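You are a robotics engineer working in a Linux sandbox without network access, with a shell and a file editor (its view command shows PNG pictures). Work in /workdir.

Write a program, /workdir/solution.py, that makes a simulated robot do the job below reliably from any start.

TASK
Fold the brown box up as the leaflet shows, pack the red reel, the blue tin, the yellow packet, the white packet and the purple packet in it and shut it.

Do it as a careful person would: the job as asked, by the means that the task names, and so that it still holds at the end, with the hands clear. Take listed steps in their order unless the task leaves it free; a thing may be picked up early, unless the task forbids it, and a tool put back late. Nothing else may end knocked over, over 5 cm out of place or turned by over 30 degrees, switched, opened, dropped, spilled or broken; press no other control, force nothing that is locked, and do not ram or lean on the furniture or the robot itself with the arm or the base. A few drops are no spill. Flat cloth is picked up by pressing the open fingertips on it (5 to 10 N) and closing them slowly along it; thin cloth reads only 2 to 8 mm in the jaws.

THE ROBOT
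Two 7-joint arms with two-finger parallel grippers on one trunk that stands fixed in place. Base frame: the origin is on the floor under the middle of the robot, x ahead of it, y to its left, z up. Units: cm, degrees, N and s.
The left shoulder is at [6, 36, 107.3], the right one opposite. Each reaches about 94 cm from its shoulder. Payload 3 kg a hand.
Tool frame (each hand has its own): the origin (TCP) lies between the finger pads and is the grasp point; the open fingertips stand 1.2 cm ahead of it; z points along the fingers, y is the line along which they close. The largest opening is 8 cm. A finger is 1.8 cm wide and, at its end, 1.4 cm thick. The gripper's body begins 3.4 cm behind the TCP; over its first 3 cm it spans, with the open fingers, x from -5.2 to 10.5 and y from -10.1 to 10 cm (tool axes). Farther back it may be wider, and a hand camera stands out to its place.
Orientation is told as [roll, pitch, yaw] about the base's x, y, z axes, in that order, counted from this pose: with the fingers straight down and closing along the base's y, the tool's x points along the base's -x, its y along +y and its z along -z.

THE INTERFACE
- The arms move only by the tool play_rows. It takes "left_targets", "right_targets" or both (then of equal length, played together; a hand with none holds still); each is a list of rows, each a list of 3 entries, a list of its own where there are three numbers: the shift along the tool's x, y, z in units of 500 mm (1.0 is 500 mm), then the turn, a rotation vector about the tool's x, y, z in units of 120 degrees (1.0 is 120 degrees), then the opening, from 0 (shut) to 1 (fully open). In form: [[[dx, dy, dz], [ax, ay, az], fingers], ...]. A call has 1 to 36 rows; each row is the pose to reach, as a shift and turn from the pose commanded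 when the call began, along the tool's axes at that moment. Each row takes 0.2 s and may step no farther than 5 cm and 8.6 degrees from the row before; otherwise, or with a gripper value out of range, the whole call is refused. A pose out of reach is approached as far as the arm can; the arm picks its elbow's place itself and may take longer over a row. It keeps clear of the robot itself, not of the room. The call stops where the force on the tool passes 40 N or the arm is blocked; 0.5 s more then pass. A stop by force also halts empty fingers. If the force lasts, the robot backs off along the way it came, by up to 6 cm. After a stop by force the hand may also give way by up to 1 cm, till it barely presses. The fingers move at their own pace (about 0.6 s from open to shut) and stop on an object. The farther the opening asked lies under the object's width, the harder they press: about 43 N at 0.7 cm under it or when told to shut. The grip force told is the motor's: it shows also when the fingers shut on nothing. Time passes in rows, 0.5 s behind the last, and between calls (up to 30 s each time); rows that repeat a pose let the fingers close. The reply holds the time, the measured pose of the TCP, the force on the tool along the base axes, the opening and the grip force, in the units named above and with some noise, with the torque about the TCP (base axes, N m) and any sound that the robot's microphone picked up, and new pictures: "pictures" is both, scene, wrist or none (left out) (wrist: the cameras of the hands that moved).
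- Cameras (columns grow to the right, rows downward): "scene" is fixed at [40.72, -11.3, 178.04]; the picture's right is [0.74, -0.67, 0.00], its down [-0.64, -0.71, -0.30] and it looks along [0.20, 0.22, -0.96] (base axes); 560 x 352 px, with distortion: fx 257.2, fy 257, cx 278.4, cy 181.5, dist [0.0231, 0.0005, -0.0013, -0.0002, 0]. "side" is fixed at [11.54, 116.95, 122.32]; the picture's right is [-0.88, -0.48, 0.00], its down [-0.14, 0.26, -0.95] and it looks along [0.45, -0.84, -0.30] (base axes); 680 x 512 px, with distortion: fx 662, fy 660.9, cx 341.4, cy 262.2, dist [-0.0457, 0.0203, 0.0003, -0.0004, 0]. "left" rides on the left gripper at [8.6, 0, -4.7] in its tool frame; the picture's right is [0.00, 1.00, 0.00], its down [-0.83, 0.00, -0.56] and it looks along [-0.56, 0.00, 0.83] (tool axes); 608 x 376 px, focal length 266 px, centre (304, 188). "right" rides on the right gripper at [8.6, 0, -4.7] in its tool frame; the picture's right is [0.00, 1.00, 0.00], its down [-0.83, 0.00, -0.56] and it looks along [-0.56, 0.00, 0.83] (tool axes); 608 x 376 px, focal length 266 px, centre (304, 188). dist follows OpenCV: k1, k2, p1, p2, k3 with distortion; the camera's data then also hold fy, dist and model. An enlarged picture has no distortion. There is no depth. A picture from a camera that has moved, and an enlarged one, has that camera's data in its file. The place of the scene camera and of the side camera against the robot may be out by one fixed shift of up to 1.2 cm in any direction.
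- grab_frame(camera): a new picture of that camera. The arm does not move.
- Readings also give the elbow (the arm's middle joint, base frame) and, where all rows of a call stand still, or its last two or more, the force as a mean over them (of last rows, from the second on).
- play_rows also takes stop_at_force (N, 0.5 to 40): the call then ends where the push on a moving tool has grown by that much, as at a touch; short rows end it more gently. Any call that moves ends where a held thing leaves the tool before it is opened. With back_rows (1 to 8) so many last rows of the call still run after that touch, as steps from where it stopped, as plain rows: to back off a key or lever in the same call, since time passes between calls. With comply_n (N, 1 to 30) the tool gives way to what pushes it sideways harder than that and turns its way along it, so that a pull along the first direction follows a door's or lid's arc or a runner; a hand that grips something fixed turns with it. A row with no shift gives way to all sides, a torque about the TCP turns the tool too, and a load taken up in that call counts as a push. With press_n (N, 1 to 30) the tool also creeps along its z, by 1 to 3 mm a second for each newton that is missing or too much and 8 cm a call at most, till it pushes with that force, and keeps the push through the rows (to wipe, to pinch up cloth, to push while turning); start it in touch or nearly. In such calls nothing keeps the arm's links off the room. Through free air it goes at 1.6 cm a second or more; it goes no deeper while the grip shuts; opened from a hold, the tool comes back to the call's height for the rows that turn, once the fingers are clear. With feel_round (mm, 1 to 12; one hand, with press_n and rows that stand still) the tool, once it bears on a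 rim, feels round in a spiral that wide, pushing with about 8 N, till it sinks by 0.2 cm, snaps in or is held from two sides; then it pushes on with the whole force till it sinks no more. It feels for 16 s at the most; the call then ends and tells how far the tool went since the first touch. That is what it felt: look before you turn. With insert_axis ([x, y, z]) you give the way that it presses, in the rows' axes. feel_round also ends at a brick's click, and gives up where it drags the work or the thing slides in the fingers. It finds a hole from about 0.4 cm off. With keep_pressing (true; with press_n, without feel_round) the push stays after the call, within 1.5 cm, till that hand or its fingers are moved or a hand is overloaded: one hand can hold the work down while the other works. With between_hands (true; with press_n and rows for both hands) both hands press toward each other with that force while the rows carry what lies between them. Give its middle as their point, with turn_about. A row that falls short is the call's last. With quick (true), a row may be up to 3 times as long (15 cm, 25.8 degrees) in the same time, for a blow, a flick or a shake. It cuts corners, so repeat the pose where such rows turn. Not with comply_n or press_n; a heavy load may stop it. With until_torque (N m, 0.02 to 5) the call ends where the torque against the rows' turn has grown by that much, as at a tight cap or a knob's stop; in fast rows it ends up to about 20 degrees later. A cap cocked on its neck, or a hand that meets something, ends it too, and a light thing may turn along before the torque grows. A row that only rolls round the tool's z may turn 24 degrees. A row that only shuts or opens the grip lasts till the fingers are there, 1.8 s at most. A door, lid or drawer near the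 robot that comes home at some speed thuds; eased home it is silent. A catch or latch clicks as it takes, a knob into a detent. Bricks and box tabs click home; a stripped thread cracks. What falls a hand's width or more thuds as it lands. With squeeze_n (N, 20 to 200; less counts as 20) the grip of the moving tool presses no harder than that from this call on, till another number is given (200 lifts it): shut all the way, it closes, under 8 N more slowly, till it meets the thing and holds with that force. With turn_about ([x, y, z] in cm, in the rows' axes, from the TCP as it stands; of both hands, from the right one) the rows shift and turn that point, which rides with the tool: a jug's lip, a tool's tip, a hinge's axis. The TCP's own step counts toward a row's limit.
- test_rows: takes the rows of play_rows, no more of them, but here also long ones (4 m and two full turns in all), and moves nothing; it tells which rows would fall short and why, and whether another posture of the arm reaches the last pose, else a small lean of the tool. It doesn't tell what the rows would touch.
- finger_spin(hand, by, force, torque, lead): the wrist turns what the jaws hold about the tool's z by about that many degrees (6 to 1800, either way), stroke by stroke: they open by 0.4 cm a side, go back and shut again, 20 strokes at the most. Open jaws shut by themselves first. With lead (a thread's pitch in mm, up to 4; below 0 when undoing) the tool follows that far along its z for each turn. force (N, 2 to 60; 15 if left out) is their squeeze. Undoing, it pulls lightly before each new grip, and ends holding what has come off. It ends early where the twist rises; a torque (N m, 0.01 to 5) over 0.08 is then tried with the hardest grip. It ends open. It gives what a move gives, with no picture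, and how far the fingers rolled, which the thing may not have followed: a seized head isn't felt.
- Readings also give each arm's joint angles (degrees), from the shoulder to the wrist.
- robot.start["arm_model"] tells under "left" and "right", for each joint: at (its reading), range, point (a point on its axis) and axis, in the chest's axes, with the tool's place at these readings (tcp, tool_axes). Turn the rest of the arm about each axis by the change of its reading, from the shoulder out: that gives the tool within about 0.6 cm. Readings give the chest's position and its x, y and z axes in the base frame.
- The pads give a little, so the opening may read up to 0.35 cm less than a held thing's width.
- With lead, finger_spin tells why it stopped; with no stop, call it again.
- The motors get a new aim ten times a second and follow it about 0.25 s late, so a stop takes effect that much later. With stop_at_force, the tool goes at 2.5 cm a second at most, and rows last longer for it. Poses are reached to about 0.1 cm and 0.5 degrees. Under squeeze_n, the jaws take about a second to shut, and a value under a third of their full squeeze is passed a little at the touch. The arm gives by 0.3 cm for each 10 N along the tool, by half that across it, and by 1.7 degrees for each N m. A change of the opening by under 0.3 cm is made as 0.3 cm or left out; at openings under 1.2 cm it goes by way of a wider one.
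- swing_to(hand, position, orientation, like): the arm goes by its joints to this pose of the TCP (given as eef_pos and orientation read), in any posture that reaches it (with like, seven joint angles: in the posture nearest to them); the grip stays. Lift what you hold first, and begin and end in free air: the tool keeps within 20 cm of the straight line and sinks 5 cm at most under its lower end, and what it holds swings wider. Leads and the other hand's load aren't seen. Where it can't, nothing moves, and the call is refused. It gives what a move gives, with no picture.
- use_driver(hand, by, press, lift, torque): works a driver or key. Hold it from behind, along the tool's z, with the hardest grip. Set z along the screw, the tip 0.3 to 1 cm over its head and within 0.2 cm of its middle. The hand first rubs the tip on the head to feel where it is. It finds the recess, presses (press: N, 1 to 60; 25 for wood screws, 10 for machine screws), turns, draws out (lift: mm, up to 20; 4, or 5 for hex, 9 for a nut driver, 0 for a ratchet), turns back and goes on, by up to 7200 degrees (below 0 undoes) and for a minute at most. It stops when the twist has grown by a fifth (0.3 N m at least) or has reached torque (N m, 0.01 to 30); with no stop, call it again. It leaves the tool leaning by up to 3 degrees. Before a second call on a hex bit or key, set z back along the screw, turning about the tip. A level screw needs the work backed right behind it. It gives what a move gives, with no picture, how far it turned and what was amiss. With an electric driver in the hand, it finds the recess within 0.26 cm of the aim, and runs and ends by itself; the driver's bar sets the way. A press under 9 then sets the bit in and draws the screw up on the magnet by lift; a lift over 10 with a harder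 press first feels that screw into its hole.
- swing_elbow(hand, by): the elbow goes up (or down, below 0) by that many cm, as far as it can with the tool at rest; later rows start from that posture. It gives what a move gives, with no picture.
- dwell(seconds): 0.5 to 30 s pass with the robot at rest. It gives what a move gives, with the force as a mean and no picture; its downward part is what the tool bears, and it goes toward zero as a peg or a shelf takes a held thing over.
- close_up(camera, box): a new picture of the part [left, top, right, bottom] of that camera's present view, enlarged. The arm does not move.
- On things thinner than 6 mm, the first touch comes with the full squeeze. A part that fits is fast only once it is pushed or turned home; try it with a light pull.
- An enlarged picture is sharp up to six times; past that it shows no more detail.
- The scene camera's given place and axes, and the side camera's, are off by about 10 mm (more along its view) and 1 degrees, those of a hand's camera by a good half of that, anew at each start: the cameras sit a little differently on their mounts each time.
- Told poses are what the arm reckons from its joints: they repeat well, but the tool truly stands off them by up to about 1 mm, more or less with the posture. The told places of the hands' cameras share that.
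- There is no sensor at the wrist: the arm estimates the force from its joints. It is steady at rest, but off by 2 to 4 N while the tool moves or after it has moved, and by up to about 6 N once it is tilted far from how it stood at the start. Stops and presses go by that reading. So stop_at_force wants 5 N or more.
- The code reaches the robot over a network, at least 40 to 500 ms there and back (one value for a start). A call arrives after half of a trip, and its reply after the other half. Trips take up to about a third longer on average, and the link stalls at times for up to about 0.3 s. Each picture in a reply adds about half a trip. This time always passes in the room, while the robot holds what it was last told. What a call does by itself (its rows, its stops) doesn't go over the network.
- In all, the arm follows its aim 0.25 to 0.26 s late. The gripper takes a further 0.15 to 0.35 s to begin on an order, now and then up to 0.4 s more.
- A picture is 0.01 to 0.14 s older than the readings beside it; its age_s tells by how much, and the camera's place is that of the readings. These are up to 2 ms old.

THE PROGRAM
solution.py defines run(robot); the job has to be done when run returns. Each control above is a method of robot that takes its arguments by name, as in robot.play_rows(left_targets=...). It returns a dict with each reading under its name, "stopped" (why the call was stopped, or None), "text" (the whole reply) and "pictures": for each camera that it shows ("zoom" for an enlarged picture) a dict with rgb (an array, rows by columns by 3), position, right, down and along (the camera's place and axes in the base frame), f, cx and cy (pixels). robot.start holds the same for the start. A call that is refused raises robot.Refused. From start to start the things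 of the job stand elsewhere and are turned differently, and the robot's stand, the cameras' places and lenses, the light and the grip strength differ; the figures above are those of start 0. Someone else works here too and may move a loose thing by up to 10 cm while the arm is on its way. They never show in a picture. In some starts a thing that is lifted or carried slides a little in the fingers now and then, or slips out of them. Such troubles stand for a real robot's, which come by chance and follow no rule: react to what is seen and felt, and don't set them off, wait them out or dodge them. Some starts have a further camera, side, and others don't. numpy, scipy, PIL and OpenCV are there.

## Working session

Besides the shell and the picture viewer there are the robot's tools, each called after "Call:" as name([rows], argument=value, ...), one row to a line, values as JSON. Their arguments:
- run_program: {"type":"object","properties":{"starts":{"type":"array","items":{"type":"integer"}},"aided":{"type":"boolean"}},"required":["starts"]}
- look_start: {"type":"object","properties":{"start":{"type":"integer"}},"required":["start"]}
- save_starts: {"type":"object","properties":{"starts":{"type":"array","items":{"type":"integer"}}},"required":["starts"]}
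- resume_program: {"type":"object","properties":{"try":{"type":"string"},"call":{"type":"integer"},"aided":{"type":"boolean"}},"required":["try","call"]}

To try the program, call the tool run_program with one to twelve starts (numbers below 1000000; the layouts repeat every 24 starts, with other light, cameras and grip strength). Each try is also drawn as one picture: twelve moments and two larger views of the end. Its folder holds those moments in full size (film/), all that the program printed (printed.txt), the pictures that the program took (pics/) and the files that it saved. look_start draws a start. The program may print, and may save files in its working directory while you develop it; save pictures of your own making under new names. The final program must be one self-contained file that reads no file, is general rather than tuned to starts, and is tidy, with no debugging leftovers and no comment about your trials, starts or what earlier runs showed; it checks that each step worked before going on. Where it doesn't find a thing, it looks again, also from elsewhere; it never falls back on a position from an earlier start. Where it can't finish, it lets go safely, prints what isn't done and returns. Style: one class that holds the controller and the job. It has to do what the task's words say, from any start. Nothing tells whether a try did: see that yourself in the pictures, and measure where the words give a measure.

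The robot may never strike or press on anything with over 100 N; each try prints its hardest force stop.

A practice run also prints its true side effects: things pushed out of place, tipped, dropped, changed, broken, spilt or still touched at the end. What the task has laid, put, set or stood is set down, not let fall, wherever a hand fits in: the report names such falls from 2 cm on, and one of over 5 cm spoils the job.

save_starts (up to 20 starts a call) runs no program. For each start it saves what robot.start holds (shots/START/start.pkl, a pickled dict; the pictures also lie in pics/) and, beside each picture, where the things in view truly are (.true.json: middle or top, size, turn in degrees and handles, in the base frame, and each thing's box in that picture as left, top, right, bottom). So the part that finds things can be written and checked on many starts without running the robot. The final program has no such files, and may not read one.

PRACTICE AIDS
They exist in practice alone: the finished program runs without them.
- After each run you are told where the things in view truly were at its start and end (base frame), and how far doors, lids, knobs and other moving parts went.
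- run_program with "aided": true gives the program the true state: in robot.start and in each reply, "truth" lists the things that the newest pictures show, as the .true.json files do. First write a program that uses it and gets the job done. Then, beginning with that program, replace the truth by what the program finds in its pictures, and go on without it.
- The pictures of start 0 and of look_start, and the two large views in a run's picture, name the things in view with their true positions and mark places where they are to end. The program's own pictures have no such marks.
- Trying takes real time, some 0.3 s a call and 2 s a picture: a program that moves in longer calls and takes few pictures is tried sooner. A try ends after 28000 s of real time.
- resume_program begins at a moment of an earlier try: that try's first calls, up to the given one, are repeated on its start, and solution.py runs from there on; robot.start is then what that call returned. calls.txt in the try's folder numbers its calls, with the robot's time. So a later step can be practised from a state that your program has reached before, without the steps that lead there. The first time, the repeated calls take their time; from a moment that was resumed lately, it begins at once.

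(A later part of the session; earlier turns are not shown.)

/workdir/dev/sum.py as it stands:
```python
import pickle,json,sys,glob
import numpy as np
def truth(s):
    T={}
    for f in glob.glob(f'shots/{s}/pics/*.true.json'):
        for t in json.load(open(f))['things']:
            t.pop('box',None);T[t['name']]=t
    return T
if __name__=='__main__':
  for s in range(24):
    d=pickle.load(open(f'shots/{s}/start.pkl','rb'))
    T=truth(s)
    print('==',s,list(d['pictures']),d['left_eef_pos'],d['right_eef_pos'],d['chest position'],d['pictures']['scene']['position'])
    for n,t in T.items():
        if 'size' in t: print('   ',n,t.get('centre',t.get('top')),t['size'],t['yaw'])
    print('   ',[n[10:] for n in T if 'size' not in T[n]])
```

View /workdir/dev/m0.png

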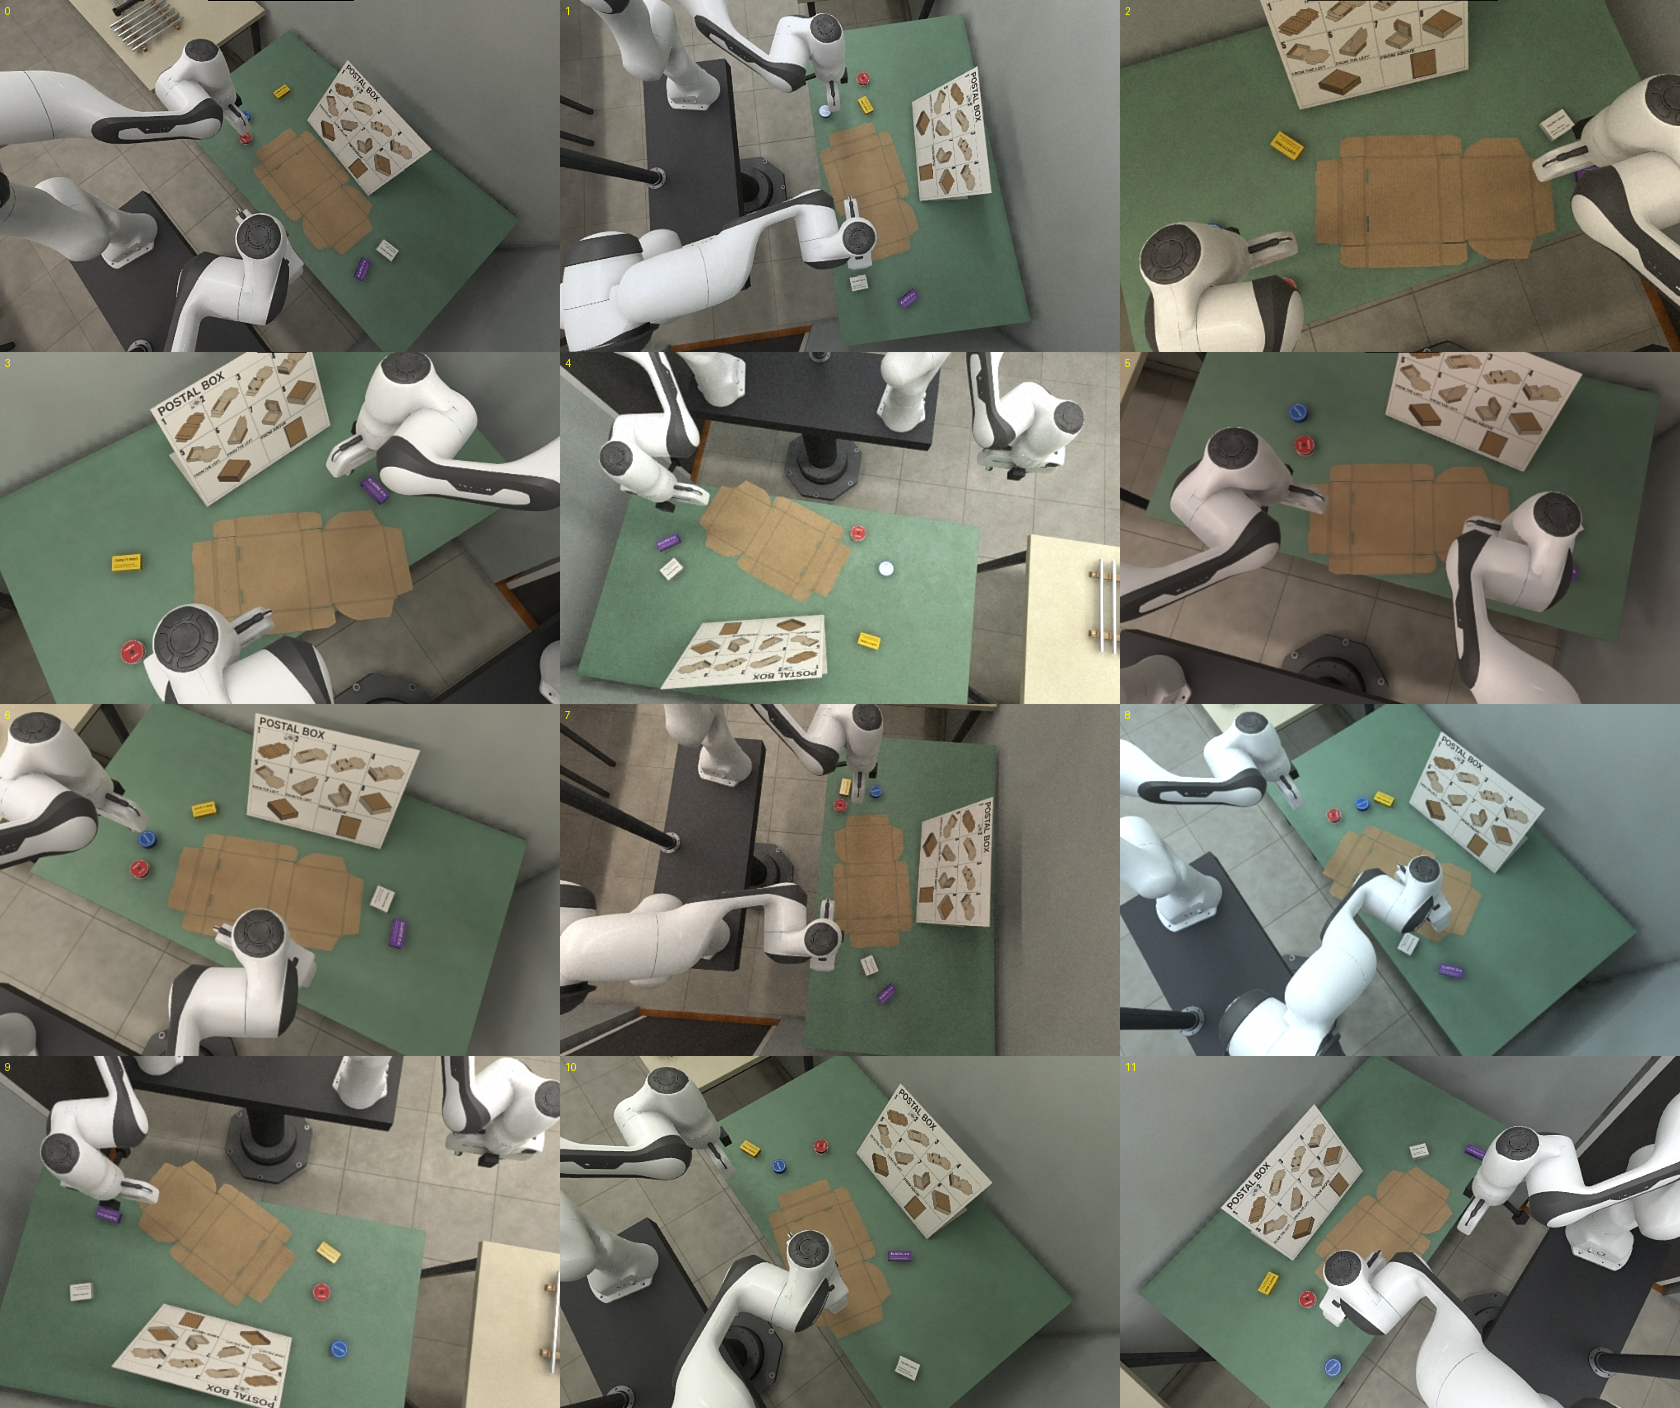

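View /workdir/dev/m1.png

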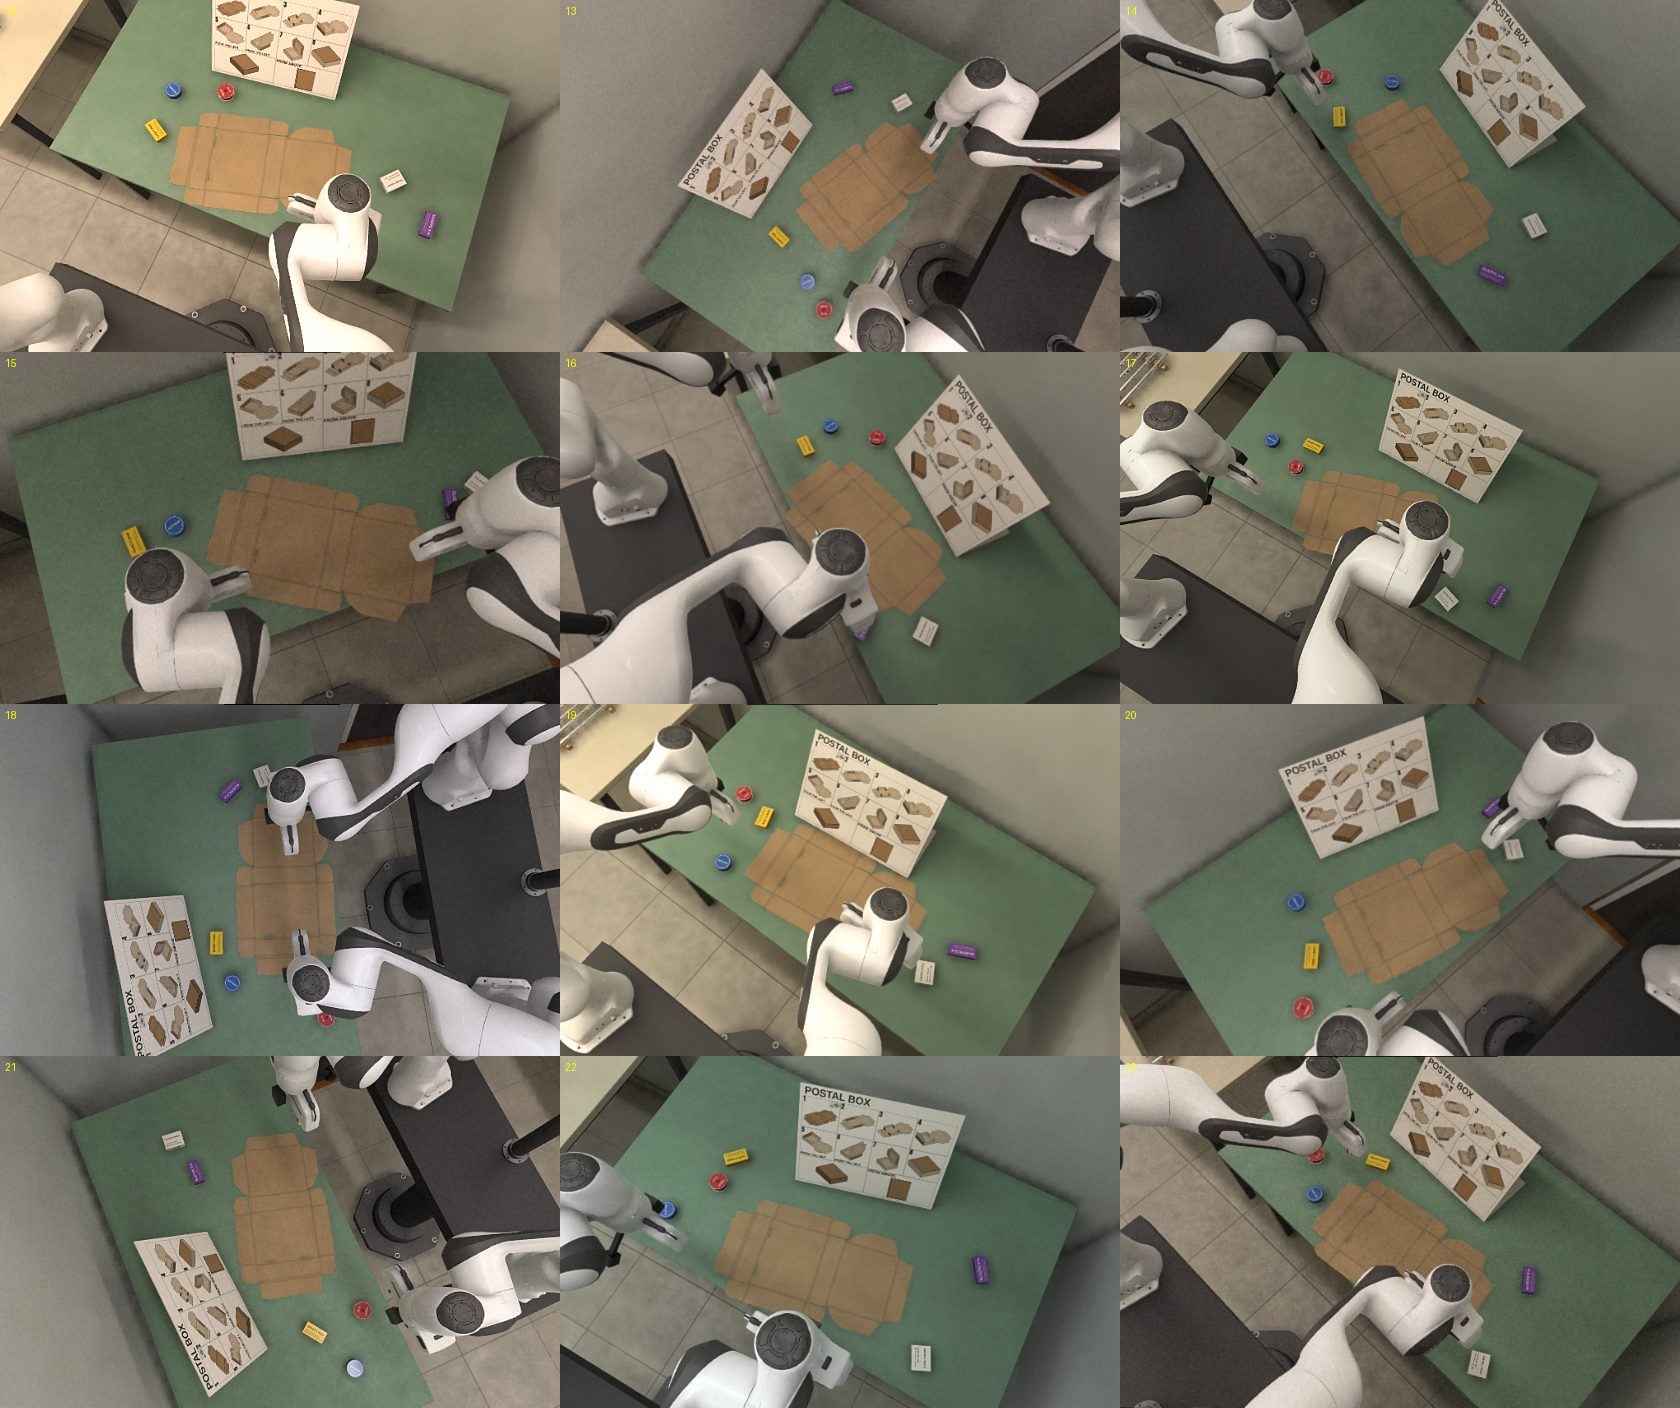

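```bash
cd /workdir; cat > solution.py <<'E'
import numpy as np, json
from PIL import Image
def run(robot):
    print(json.dumps(robot.start.get('truth'),default=str))
    for i,b in enumerate([[145,145,350,295],[150,160,250,235],[215,150,315,225],[175,205,275,280],[240,195,340,270]]):
        r=robot.close_up(camera='side',box=b)
        print(r['text'][:500], r['pictures']['zoom']['rgb'].shape)
    r=robot.close_up(camera='scene',box=[245,120,385,260])
    r=robot.close_up(camera='scene',box=[300,55,440,195])
    print([a for a in dir(robot) if not a.startswith('_')])
E
```

```text
(no output)
```

Call:
run_program(starts=[0], aided=true)

```text
start 0: the program ran to its end; ended at 1 s after 7 calls; force stops 0; side effects: none; picture: runs/003_start0/film.png
truly, at the start (base frame, cm): brown box middle [69.6, 10.1, 74.1], turned 175.0 degrees; red reel middle [62.9, 38.1, 74.9], turned 107.0 degrees; brown box inside top [69.6, 10.0, 74.3], turned 175.0 degrees; blue tin middle [69.4, 46.6, 74.9], turned -63.0 degrees; yellow packet middle [90.2, 44.8, 74.9], turned -4.0 degrees; white packet middle [72.2, -33.8, 74.8], turned 98.0 degrees; purple packet middle [60.4, -32.3, 74.9], turned 20.0 degrees; brown box right front ear middle [57.8, 22.4, 74.1], turned to -0.0 degrees (shut 90.0, open 0.0); brown box inner wall middle [71.1, 27.3, 74.1], turned to -0.0 degrees (shut 90.0, open 0.0); brown box wall top middle [70.8, 24.4, 74.1], turned to -0.0 degrees (shut 90.0, open 0.0); brown box front wall middle [70.6, 21.4, 74.1], turned to -0.0 degrees (shut 90.0, open 0.0); brown box right side middle [56.8, 11.2, 74.1], turned to 0.0 degrees (shut 90.0, open 0.0); brown box right lid wing middle [56.0, -11.2, 74.1], turned to 0.0 degrees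 (shut 90.0, open 0.0); brown box right back ear middle [55.9, 0.0, 74.1], turned to 0.0 degrees (shut 90.0, open 0.0); brown box left front ear middle [83.3, 20.3, 74.1], turned to -0.0 degrees (shut 90.0, open 0.0); brown box lid middle [67.7, -11.9, 74.1], turned to 0.0 degrees (shut 90.0, open 0.0)
truly, at the end (base frame, cm): brown box middle [69.6, 10.1, 74.1], turned 175.0 degrees; red reel middle [62.9, 38.1, 74.9], turned 107.0 degrees; brown box inside top [69.6, 10.0, 74.3], turned 175.0 degrees; blue tin middle [69.4, 46.6, 74.9], turned -63.0 degrees; yellow packet middle [90.2, 44.8, 74.9], turned -4.0 degrees; white packet middle [72.2, -33.8, 74.8], turned 98.0 degrees; purple packet middle [60.4, -32.3, 74.9], turned 20.0 degrees; brown box right front ear middle [57.8, 22.4, 74.1], turned to -0.0 degrees (shut 90.0, open 0.0); brown box inner wall middle [71.1, 27.3, 74.1], turned to -0.0 degrees (shut 90.0, open 0.0); brown box wall top middle [70.8, 24.4, 74.1], turned to -0.0 degrees (shut 90.0, open 0.0); brown box front wall middle [70.6, 21.4, 74.1], turned to -0.0 degrees (shut 90.0, open 0.0); brown box right side middle [56.8, 11.2, 74.1], turned to 0.0 degrees (shut 90.0, open 0.0); brown box right lid wing middle [56.0, -11.2, 74.1], turned to 0.0 degrees (shut 90.0, open 0.0); brown box right back ear middle [55.9, 0.0, 74.1], turned to 0.0 degrees (shut 90.0, open 0.0); brown box left front ear middle [83.3, 20.3, 74.1], turned to -0.0 degrees (shut 90.0, open 0.0); brown box lid middle [67.7, -11.9, 74.1], turned to 0.0 degrees (shut 90.0, open 0.0)
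truly, parts that move: brown box right front ear turns from 90 (shut) to 0 (open) degrees: -0 at the start, -0 to -0 on the way, -0 at the end; brown box inner wall turns from 90 (shut) to 0 (open) degrees: -0 at the start, -0 to -0 on the way, -0 at the end; brown box wall top turns from 90 (shut) to 0 (open) degrees: -0 at the start, -0 to -0 on the way, -0 at the end; brown box front wall turns from 90 (shut) to 0 (open) degrees: -0 at the start, -0 to -0 on the way, -0 at the end; brown box right side turns from 90 (shut) to 0 (open) degrees: 0 at the start, 0 to 0 on the way, 0 at the end; brown box right lid wing turns from 90 (shut) to 0 (open) degrees: 0 at the start, 0 to 0 on the way, 0 at the end; brown box right back ear turns from 90 (shut) to 0 (open) degrees: 0 at the start, 0 to 0 on the way, 0 at the end; brown box left front ear turns from 90 (shut) to 0 (open) degrees: -0 at the start, -0 to -0 on the way, -0 at the end
74.0, 75.9]}, {"name": "yellow packet", "centre": [90.2, 44.8, 74.9], "size": [7.0, 3.8, 1.8], "yaw": -4.0, "tilt": 0, "foot_top_z": [74.0, 75.8]}, {"name": "white packet", "centre": [72.2, -33.8, 74.8], "size": [6.4, 5.0, 1.7], "yaw": 98.0, "tilt": 0, "foot_top_z": [74.0, 75.7]}, {"name": "purple packet", "centre": [60.4, -32.3, 74.9], "size": [7.8, 3.4, 1.8], "yaw": 20.0, "tilt": 0, "foot_top_z": [74.0, 75.8]}, {"name": "brown box right front ear", "centre": [57.8, 22.4, 74.1], "handles": [[58.4, 24.7, 74.1]], "moves": "turns", "axis": [1.0, -0.09, 0.0], "pivot": [57.5, 19.5, 74.1], "now": -0.0, "shut_open": [90.0, 0.0]}, {"name": "brown box inner wall", "centre": [71.1, 27.3, 74.1], "handles": [[71.2, 29.1, 74.1]], "moves": "turns", "axis": [1.0, -0.09, 0.0], "pivot": [70.9, 24.7, 74.1], "now": -0.0, "shut_open": [90.0, 0.0]}, {"name":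 "brown box wall top", "centre": [70.8, 24.4, 74.1], "moves": "turns", "axis": [1.0, -0.09, 0.0], "pivot": [70.8, 24.1, 74.1], "now": -0.0, "shut_open": [90.0, 0.0]}, {"name": "brown box front wall", "centre": [70.6, 21.4, 74.1], "moves": "turns", "axis": [1.0, -0.09, 0.0], "pivot": [70.3, 18.8, 74.1], "now": -0.0, "shut_open": [90.0, 0.0]}, {"name": "brown box right side", "centre": [56.8, 11.2, 74.1], "moves": "turns", "axis": [0.09, 1.0, 0.0], "pivot": [59.5, 11.0, 74.1], "now": 0.0, "shut_open": [90.0, 0.0]}, {"name": "brown box right lid wing", "centre": [56.0, -11.2, 74.1], "handles": [[54.2, -12.3, 74.1]], "moves": "turns", "axis": [0.09, 1.0, 0.0], "pivot": [58.0, -11.1, 74.1], "now": 0.0, "shut_open": [90.0, 0.0]}, {"name": "brown box right back ear", "centre": [55.9, 0.0, 74.1], "handles": [[56.1, -2.3, 74.1]], "moves": "turns", "axis": [-1.0, 0.09, 0.0], "pivot": [56.1, 3.0, 74.1], "now": 0.0, "shut_open": [90.0, 0.0]}, {"name": "brown box left front ear", "centre": [83.3, 20.3, 74.1], "handles": [[82.5, 22.6, 74.1]], "moves": "turns", "axis": [1.0, -0.09, 0.0], "pivot": [83.1, 17.3, 74.1], "now": -0.0, "shut_open": [90.0, 0.0]}, {"name": "brown box lid", "centre": [67.7, -11.9, 74.1], "moves": "turns", "axis": [-1.0, 0.09, 0.0], "pivot": [68.4, -3.8, 74.1], "now": 0.0, "shut_open": [90.0, 0.0]}]
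3.30 times; it has an f, cx and cy of its own (513, 680, 3)
6.75 times; it has an f, cx and cy of its own (513, 680, 3)
6.77 times; it has an f, cx and cy of its own (513, 680, 3)
6.77 times; it has an f, cx and cy of its own (513, 680, 3)
6.79 times; it has an f, cx and cy of its own (513, 680, 3)
['Refused', 'start']
```

```bash
cd /workdir; ls -R runs/003_start0; cat runs/003_start0/calls.txt
```

```text
runs/003_start0:
calls.txt
film
film.png
pics
printed.txt
solution.py

runs/003_start0/film:
00_0s.png
01_0s.png
02_0s.png
03_0s.png
04_0s.png
05_0s.png
06_1s.png
07_1s.png
08_1s.png
09_1s.png
10_1s.png
11_1s.png

runs/003_start0/pics:
000_left.json
000_left.png
000_right.json
000_right.png
000_scene.json
000_scene.png
000_side.json
000_side.png
001_zoom.json
001_zoom.png
002_zoom.json
002_zoom.png
003_zoom.json
003_zoom.png
004_zoom.json
004_zoom.png
005_zoom.json
005_zoom.png
006_zoom.json
006_zoom.png
007_zoom.json
007_zoom.png
1 0.1 s close_up
2 0.2 s close_up
3 0.3 s close_up
4 0.5 s close_up
5 0.6 s close_up
6 0.7 s close_up
7 0.8 s close_up
```

View /workdir/runs/003_start0/pics/001_zoom.png

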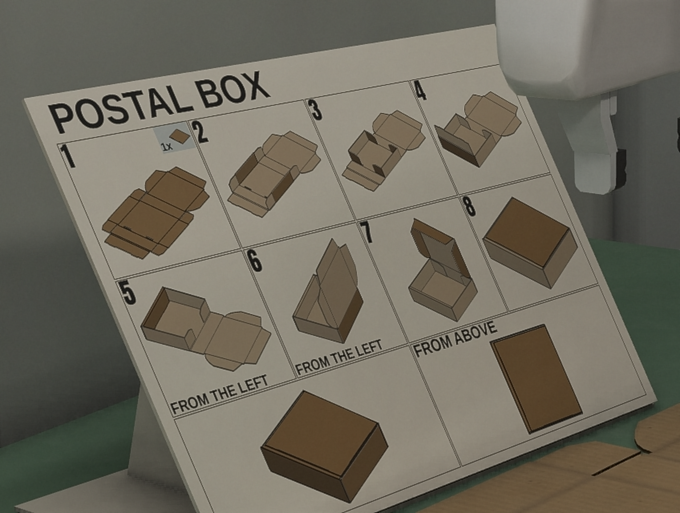

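View /workdir/runs/003_start0/pics/002_zoom.png

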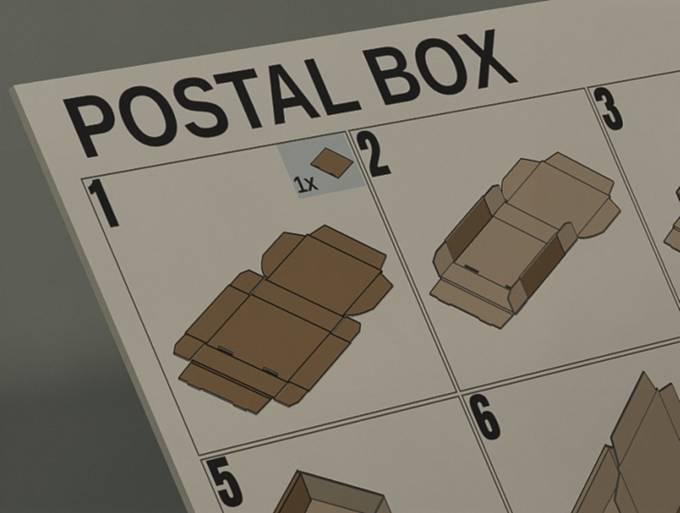

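View /workdir/runs/003_start0/pics/003_zoom.png

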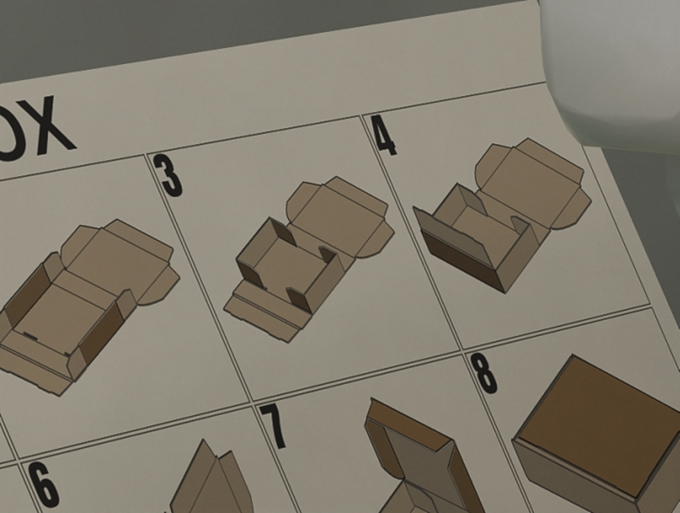

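View /workdir/runs/003_start0/pics/006_zoom.png

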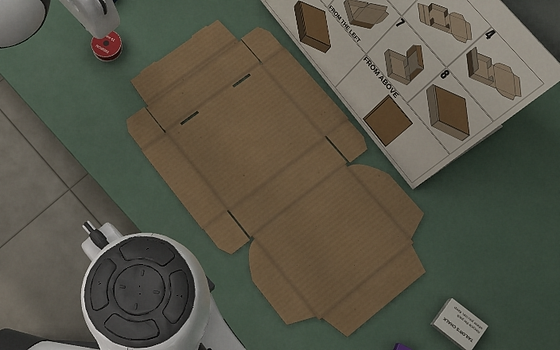

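View /workdir/runs/003_start0/film.png

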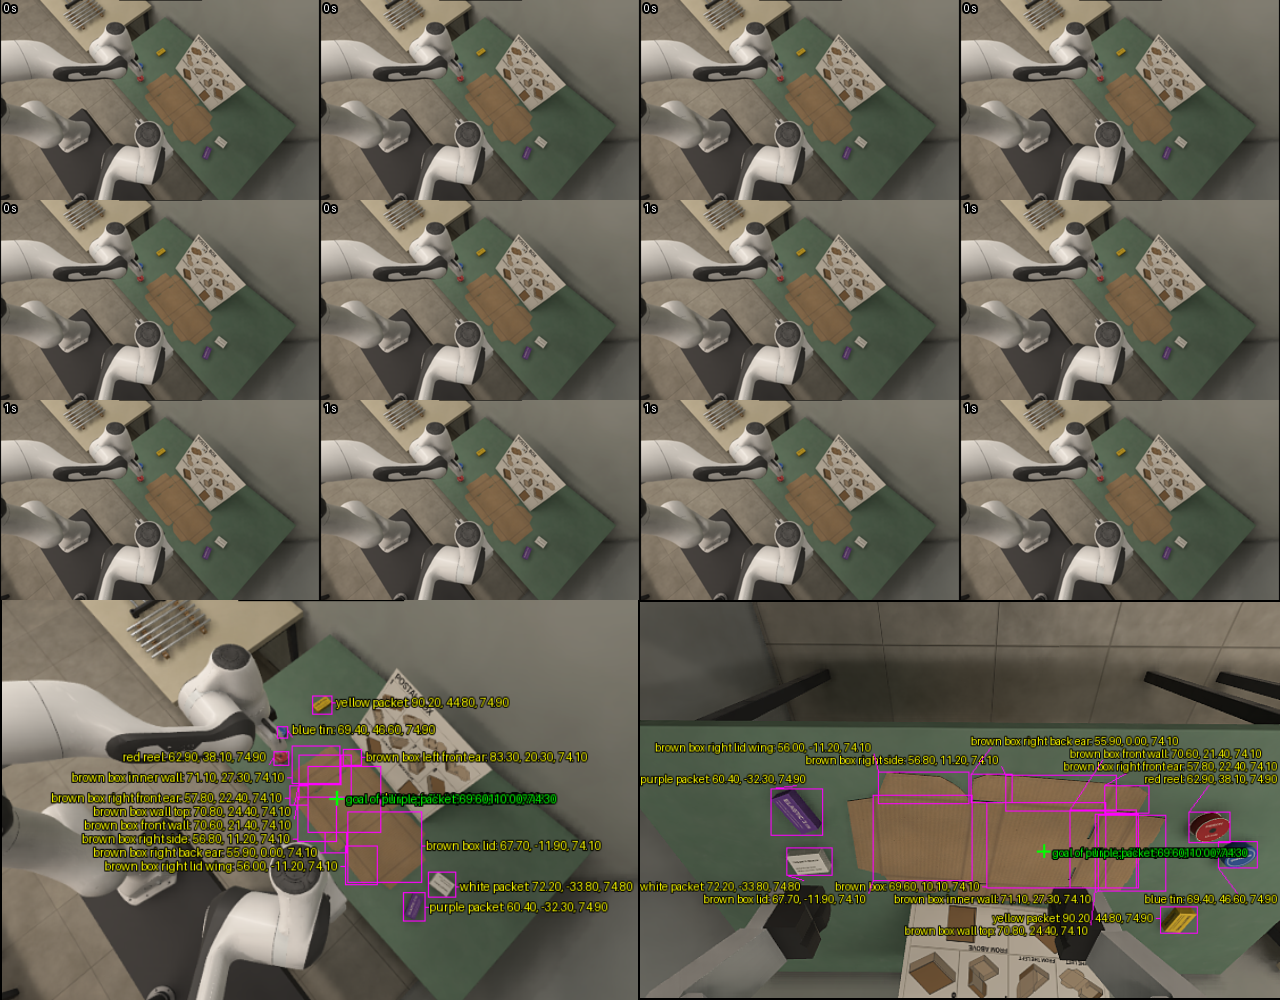

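```bash
cd /workdir; cat > dev/geo.py <<'E'
import sys; sys.path.insert(0,'dev')
from sum import truth
import numpy as np, collections
A=collections.defaultdict(lambda: collections.defaultdict(list))
for s in range(24):
    T=truth(s); b=T['brown box']; c=np.array(b['centre'][:2]); y=np.radians(b['yaw'])
    # refine yaw by lid centre
    if 'brown box lid' in T:
        d=np.array(T['brown box lid']['centre'][:2])-c; y=np.arctan2(d[1],d[0])-np.pi/2
    R=np.array([[np.cos(y),-np.sin(y)],[np.sin(y),np.cos(y)]])
    for n,t in T.items():
        if 'pivot' in t:
            for k in('centre','pivot'): A[n][k].append((np.array(t[k][:2])-c)@R)
            A[n]['axis'].append(np.array(t['axis'][:2])@R)
            if 'handles' in t: A[n]['h'].append((np.array(t['handles'][0][:2])-c)@R)
            A[n]['so'].append(t['shut_open'])
for n in sorted(A): print(n[10:].ljust(16),len(A[n]['centre']),{k:np.mean(v,0).round(2).tolist() for k,v in A[n].items()})
E
python3 dev/geo.py
cat > solution.py <<'E'
import numpy as np, json
def run(robot):
    robot.close_up(camera='side',box=[270,70,440,210])
    robot.close_up(camera='side',box=[470,50,610,160])
    robot.close_up(camera='side',box=[305,160,375,212])
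    robot.close_up(camera='left',box=[90,270,250,376])
    for f in (0.0,):
        r=robot.play_rows(left_targets=[[[0,0,0],[0,0,-0.07*min(i+1,4)],f] for i in range(6)],right_targets=[[[0,0,0],[0,0,0.07*min(i+1,6)],f] for i in range(6)])
    print(r['text'])
    robot.close_up(camera='side',box=[270,70,440,210])
    robot.close_up(camera='side',box=[470,50,610,160])
    robot.close_up(camera='side',box=[305,160,375,212])
    robot.close_up(camera='left',box=[220,270,380,376])
    print(robot.test_rows(left_targets=[[[-1.0,0,0.5],[0,0,0],1]]))
E
```

```text
back wall        15 {'centre': [0.01, 11.32], 'pivot': [-0.0, 8.65], 'axis': [1.0, -0.0], 'so': [90.0, 0.0]}
front wall       16 {'centre': [0.01, -11.33], 'pivot': [0.0, -8.65], 'axis': [-1.0, -0.0], 'so': [90.0, 0.0]}
inner wall       18 {'centre': [0.02, -17.24], 'pivot': [0.01, -14.63], 'axis': [-1.0, -0.0], 'h': [0.02, -19.06], 'so': [90.0, 0.0]}
left back ear    6 {'centre': [-12.78, 11.25], 'pivot': [-12.87, 8.31], 'axis': [1.0, 0.0], 'h': [-11.74, 13.52], 'so': [90.0, 0.0]}
left front ear   9 {'centre': [-12.8, -11.27], 'pivot': [-12.86, -8.34], 'axis': [-1.0, -0.0], 'h': [-11.75, -13.51], 'so': [90.0, 0.0]}
left lid wing    13 {'centre': [-11.76, 22.49], 'pivot': [-9.7, 22.15], 'axis': [0.0, 1.0], 'h': [-13.38, 23.72], 'so': [90.0, 0.0]}
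left side        6 {'centre': [-12.82, -0.01], 'pivot': [-10.16, -0.0], 'axis': [-0.0, 1.0], 'so': [90.0, 0.0]}
lid              21 {'centre': [0.0, 22.13], 'pivot': [-0.0, 13.95], 'axis': [1.0, 0.0], 'so': [90.0, 0.0]}
lid flap         19 {'centre': [0.0, 32.49], 'pivot': [-0.01, 30.25], 'axis': [1.0, 0.0], 'h': [-0.0, 33.95], 'so': [90.0, 0.0]}
right back ear   18 {'centre': [12.8, 11.27], 'pivot': [12.87, 8.32], 'axis': [1.0, 0.0], 'h': [12.36, 13.52], 'so': [90.0, 0.0]}
right front ear  16 {'centre': [12.8, -11.23], 'pivot': [12.88, -8.31], 'axis': [-1.0, -0.0], 'h': [12.37, -13.49], 'so': [90.0, 0.0]}
right lid wing   22 {'centre': [11.75, 22.46], 'pivot': [9.69, 22.14], 'axis': [0.0, -1.0], 'h': [13.39, 23.72], 'so': [90.0, 0.0]}
right side       15 {'centre': [12.83, 0.0], 'pivot': [10.15, -0.01], 'axis': [0.0, -1.0], 'so': [90.0, 0.0]}
wall top         17 {'centre': [0.01, -14.32], 'pivot': [0.0, -13.96], 'axis': [-1.0, -0.0], 'so': [90.0, 0.0]}
```

Call:
run_program(starts=[0])

```text
start 0: the program ran to its end; ended at 3 s after 10 calls; force stops 0; side effects: none; picture: runs/004_start0/film.png
truly, at the start (base frame, cm): brown box middle [69.6, 10.1, 74.1], turned 175.0 degrees; red reel middle [62.9, 38.1, 74.9], turned 107.0 degrees; brown box inside top [69.6, 10.0, 74.3], turned 175.0 degrees; blue tin middle [69.4, 46.6, 74.9], turned -63.0 degrees; yellow packet middle [90.2, 44.8, 74.9], turned -4.0 degrees; white packet middle [72.2, -33.8, 74.8], turned 98.0 degrees; purple packet middle [60.4, -32.3, 74.9], turned 20.0 degrees; brown box right front ear middle [57.8, 22.4, 74.1], turned to -0.0 degrees (shut 90.0, open 0.0); brown box inner wall middle [71.1, 27.3, 74.1], turned to -0.0 degrees (shut 90.0, open 0.0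); brown box wall top middle [70.8, 24.4, 74.1], turned to -0.0 degrees (shut 90.0, open 0.0); brown box front wall middle [70.6, 21.4, 74.1], turned to -0.0 degrees (shut 90.0, open 0.0); brown box right side middle [56.8, 11.2, 74.1], turned to 0.0 degrees (shut 90.0, open 0.0); brown box right lid wing middle [56.0, -11.2, 74.1], turned to 0.0 degrees (shut 90.0, open 0.0); brown box right back ear middle [55.9, 0.0, 74.1], turned to 0.0 degrees (shut 90.0, open 0.0); brown box left front ear middle [83.3, 20.3, 74.1], turned to -0.0 degrees (shut 90.0, open 0.0); brown box lid middle [67.7, -11.9, 74.1], turned to 0.0 degrees (shut 90.0, open 0.0)
truly, at the end (base frame, cm): brown box middle [69.6, 10.1, 74.1], turned 175.0 degrees; red reel middle [62.9, 38.1, 74.9], turned 107.0 degrees; brown box inside top [69.6, 10.0, 74.3], turned 175.0 degrees; blue tin middle [69.4, 46.6, 74.9], turned -63.0 degrees; yellow packet middle [90.2, 44.8, 74.9], turned -4.0 degrees; white packet middle [72.2, -33.8, 74.8], turned 98.0 degrees; purple packet middle [60.4, -32.3, 74.9], turned 20.0 degrees; brown box right front ear middle [57.8, 22.4, 74.1], turned to -0.0 degrees (shut 90.0, open 0.0); brown box inner wall middle [71.1, 27.3, 74.1], turned to -0.0 degrees (shut 90.0, open 0.0); brown box wall top middle [70.8, 24.4, 74.1], turned to -0.0 degrees (shut 90.0, open 0.0); brown box front wall middle [70.6, 21.4, 74.1], turned to -0.0 degrees (shut 90.0, open 0.0); brown box right side middle [56.8, 11.2, 74.1], turned to 0.0 degrees (shut 90.0, open 0.0); brown box right lid wing middle [56.0, -11.2, 74.1], turned to 0.0 degrees (shut 90.0, open 0.0); brown box right back ear middle [55.9, 0.0, 74.1], turned to 0.0 degrees (shut 90.0, open 0.0); brown box left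 front ear middle [83.3, 20.3, 74.1], turned to -0.0 degrees (shut 90.0, open 0.0); brown box lid middle [67.7, -11.9, 74.1], turned to 0.0 degrees (shut 90.0, open 0.0)
truly, parts that move: brown box right front ear turns from 90 (shut) to 0 (open) degrees: -0 at the start, -0 to -0 on the way, -0 at the end; brown box inner wall turns from 90 (shut) to 0 (open) degrees: -0 at the start, -0 to -0 on the way, -0 at the end; brown box wall top turns from 90 (shut) to 0 (open) degrees: -0 at the start, -0 to -0 on the way, -0 at the end; brown box front wall turns from 90 (shut) to 0 (open) degrees: -0 at the start, -0 to -0 on the way, -0 at the end; brown box right side turns from 90 (shut) to 0 (open) degrees: 0 at the start, 0 to 0 on the way, 0 at the end; brown box right lid wing turns from 90 (shut) to 0 (open) degrees: 0 at the start, 0 to 0 on the way, 0 at the end; brown box right back ear turns from 90 (shut) to 0 (open) degrees: 0 at the start, 0 to 0 on the way, 0 at the end; brown box left front ear turns from 90 (shut) to 0 (open) degrees: -0 at the start, -0 to -0 on the way, -0 at the end
t: 2.3
left_eef_pos: [57.35, 33.21, 103.54]
left_orientation: [0.1, 0.0, 33.6]
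left_contact_force: [0.6, 0.3, 1.0]
left_wrist_torque: [0.06, -0.13, 0.3]
left_width: 0.0
left_finger_force: 33.0
left_joint angles: [1.0, -3.4, 2.1, 128.1, 0.1, 55.3, 36.7]
left_elbow: [12.39, 35.59, 139.31]
right_eef_pos: [40.66, -5.75, 107.59]
right_orientation: [0.0, -0.1, -50.5]
right_contact_force: [-0.6, -0.4, -0.1]
right_wrist_torque: [0.03, 0.04, 0.05]
right_width: 0.0
right_finger_force: 32.6
right_joint angles: [25.1, -15.7, 15.1, 134.5, 4.6, 60.8, 87.9]
right_elbow: [4.31, -34.41, 139.9]
left joints allow a turn about the tool's z of: [240.0, -80.0]
right joints allow a turn about the tool's z of: [30.0, -310.0]
chest position: [-0.0, 0.0, 107.3]
chest axes: [[1.0, 0.0, 0.0], [0.0, 1.0, 0.0], [0.0, 0.0, 1.0]]
{'stopped': None, 'text': 'left hand would fall short: row 1 (row 1: the arm is stretched; short by 18.5 cm and 0.0 degrees; no clear posture reaches the last pose from here)', 'left hand would fall short': 'row 1 (row 1: the arm is stretched; short by 18.5 cm and 0.0 degrees; no clear posture reaches the last pose from here)', 'pictures': {}}
```

```bash
cd /workdir; cat > dev/tile.py <<'E'
import sys,glob
from PIL import Image,ImageDraw
out=sys.argv[1]; n=int(sys.argv[2]); w=int(sys.argv[3]); fs=sys.argv[4:]
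ims=[Image.open(f).convert('RGB') for f in fs]
ims=[i.resize((w,int(i.height*w/i.width)),Image.LANCZOS) for i in ims]
h=max(i.height for i in ims)
W=Image.new('RGB',(w*n,h*((len(ims)+n-1)//n)))
for k,(i,f) in enumerate(zip(ims,fs)):
    ImageDraw.Draw(i).text((4,4),f.split('/')[-1][:-4],fill='yellow'); W.paste(i,(w*(k%n),h*(k//n)))
W.save(out)
E
python3 dev/tile.py dev/t.png 3 560 runs/004_start0/pics/*zoom.png
```

```text
(no output)
```

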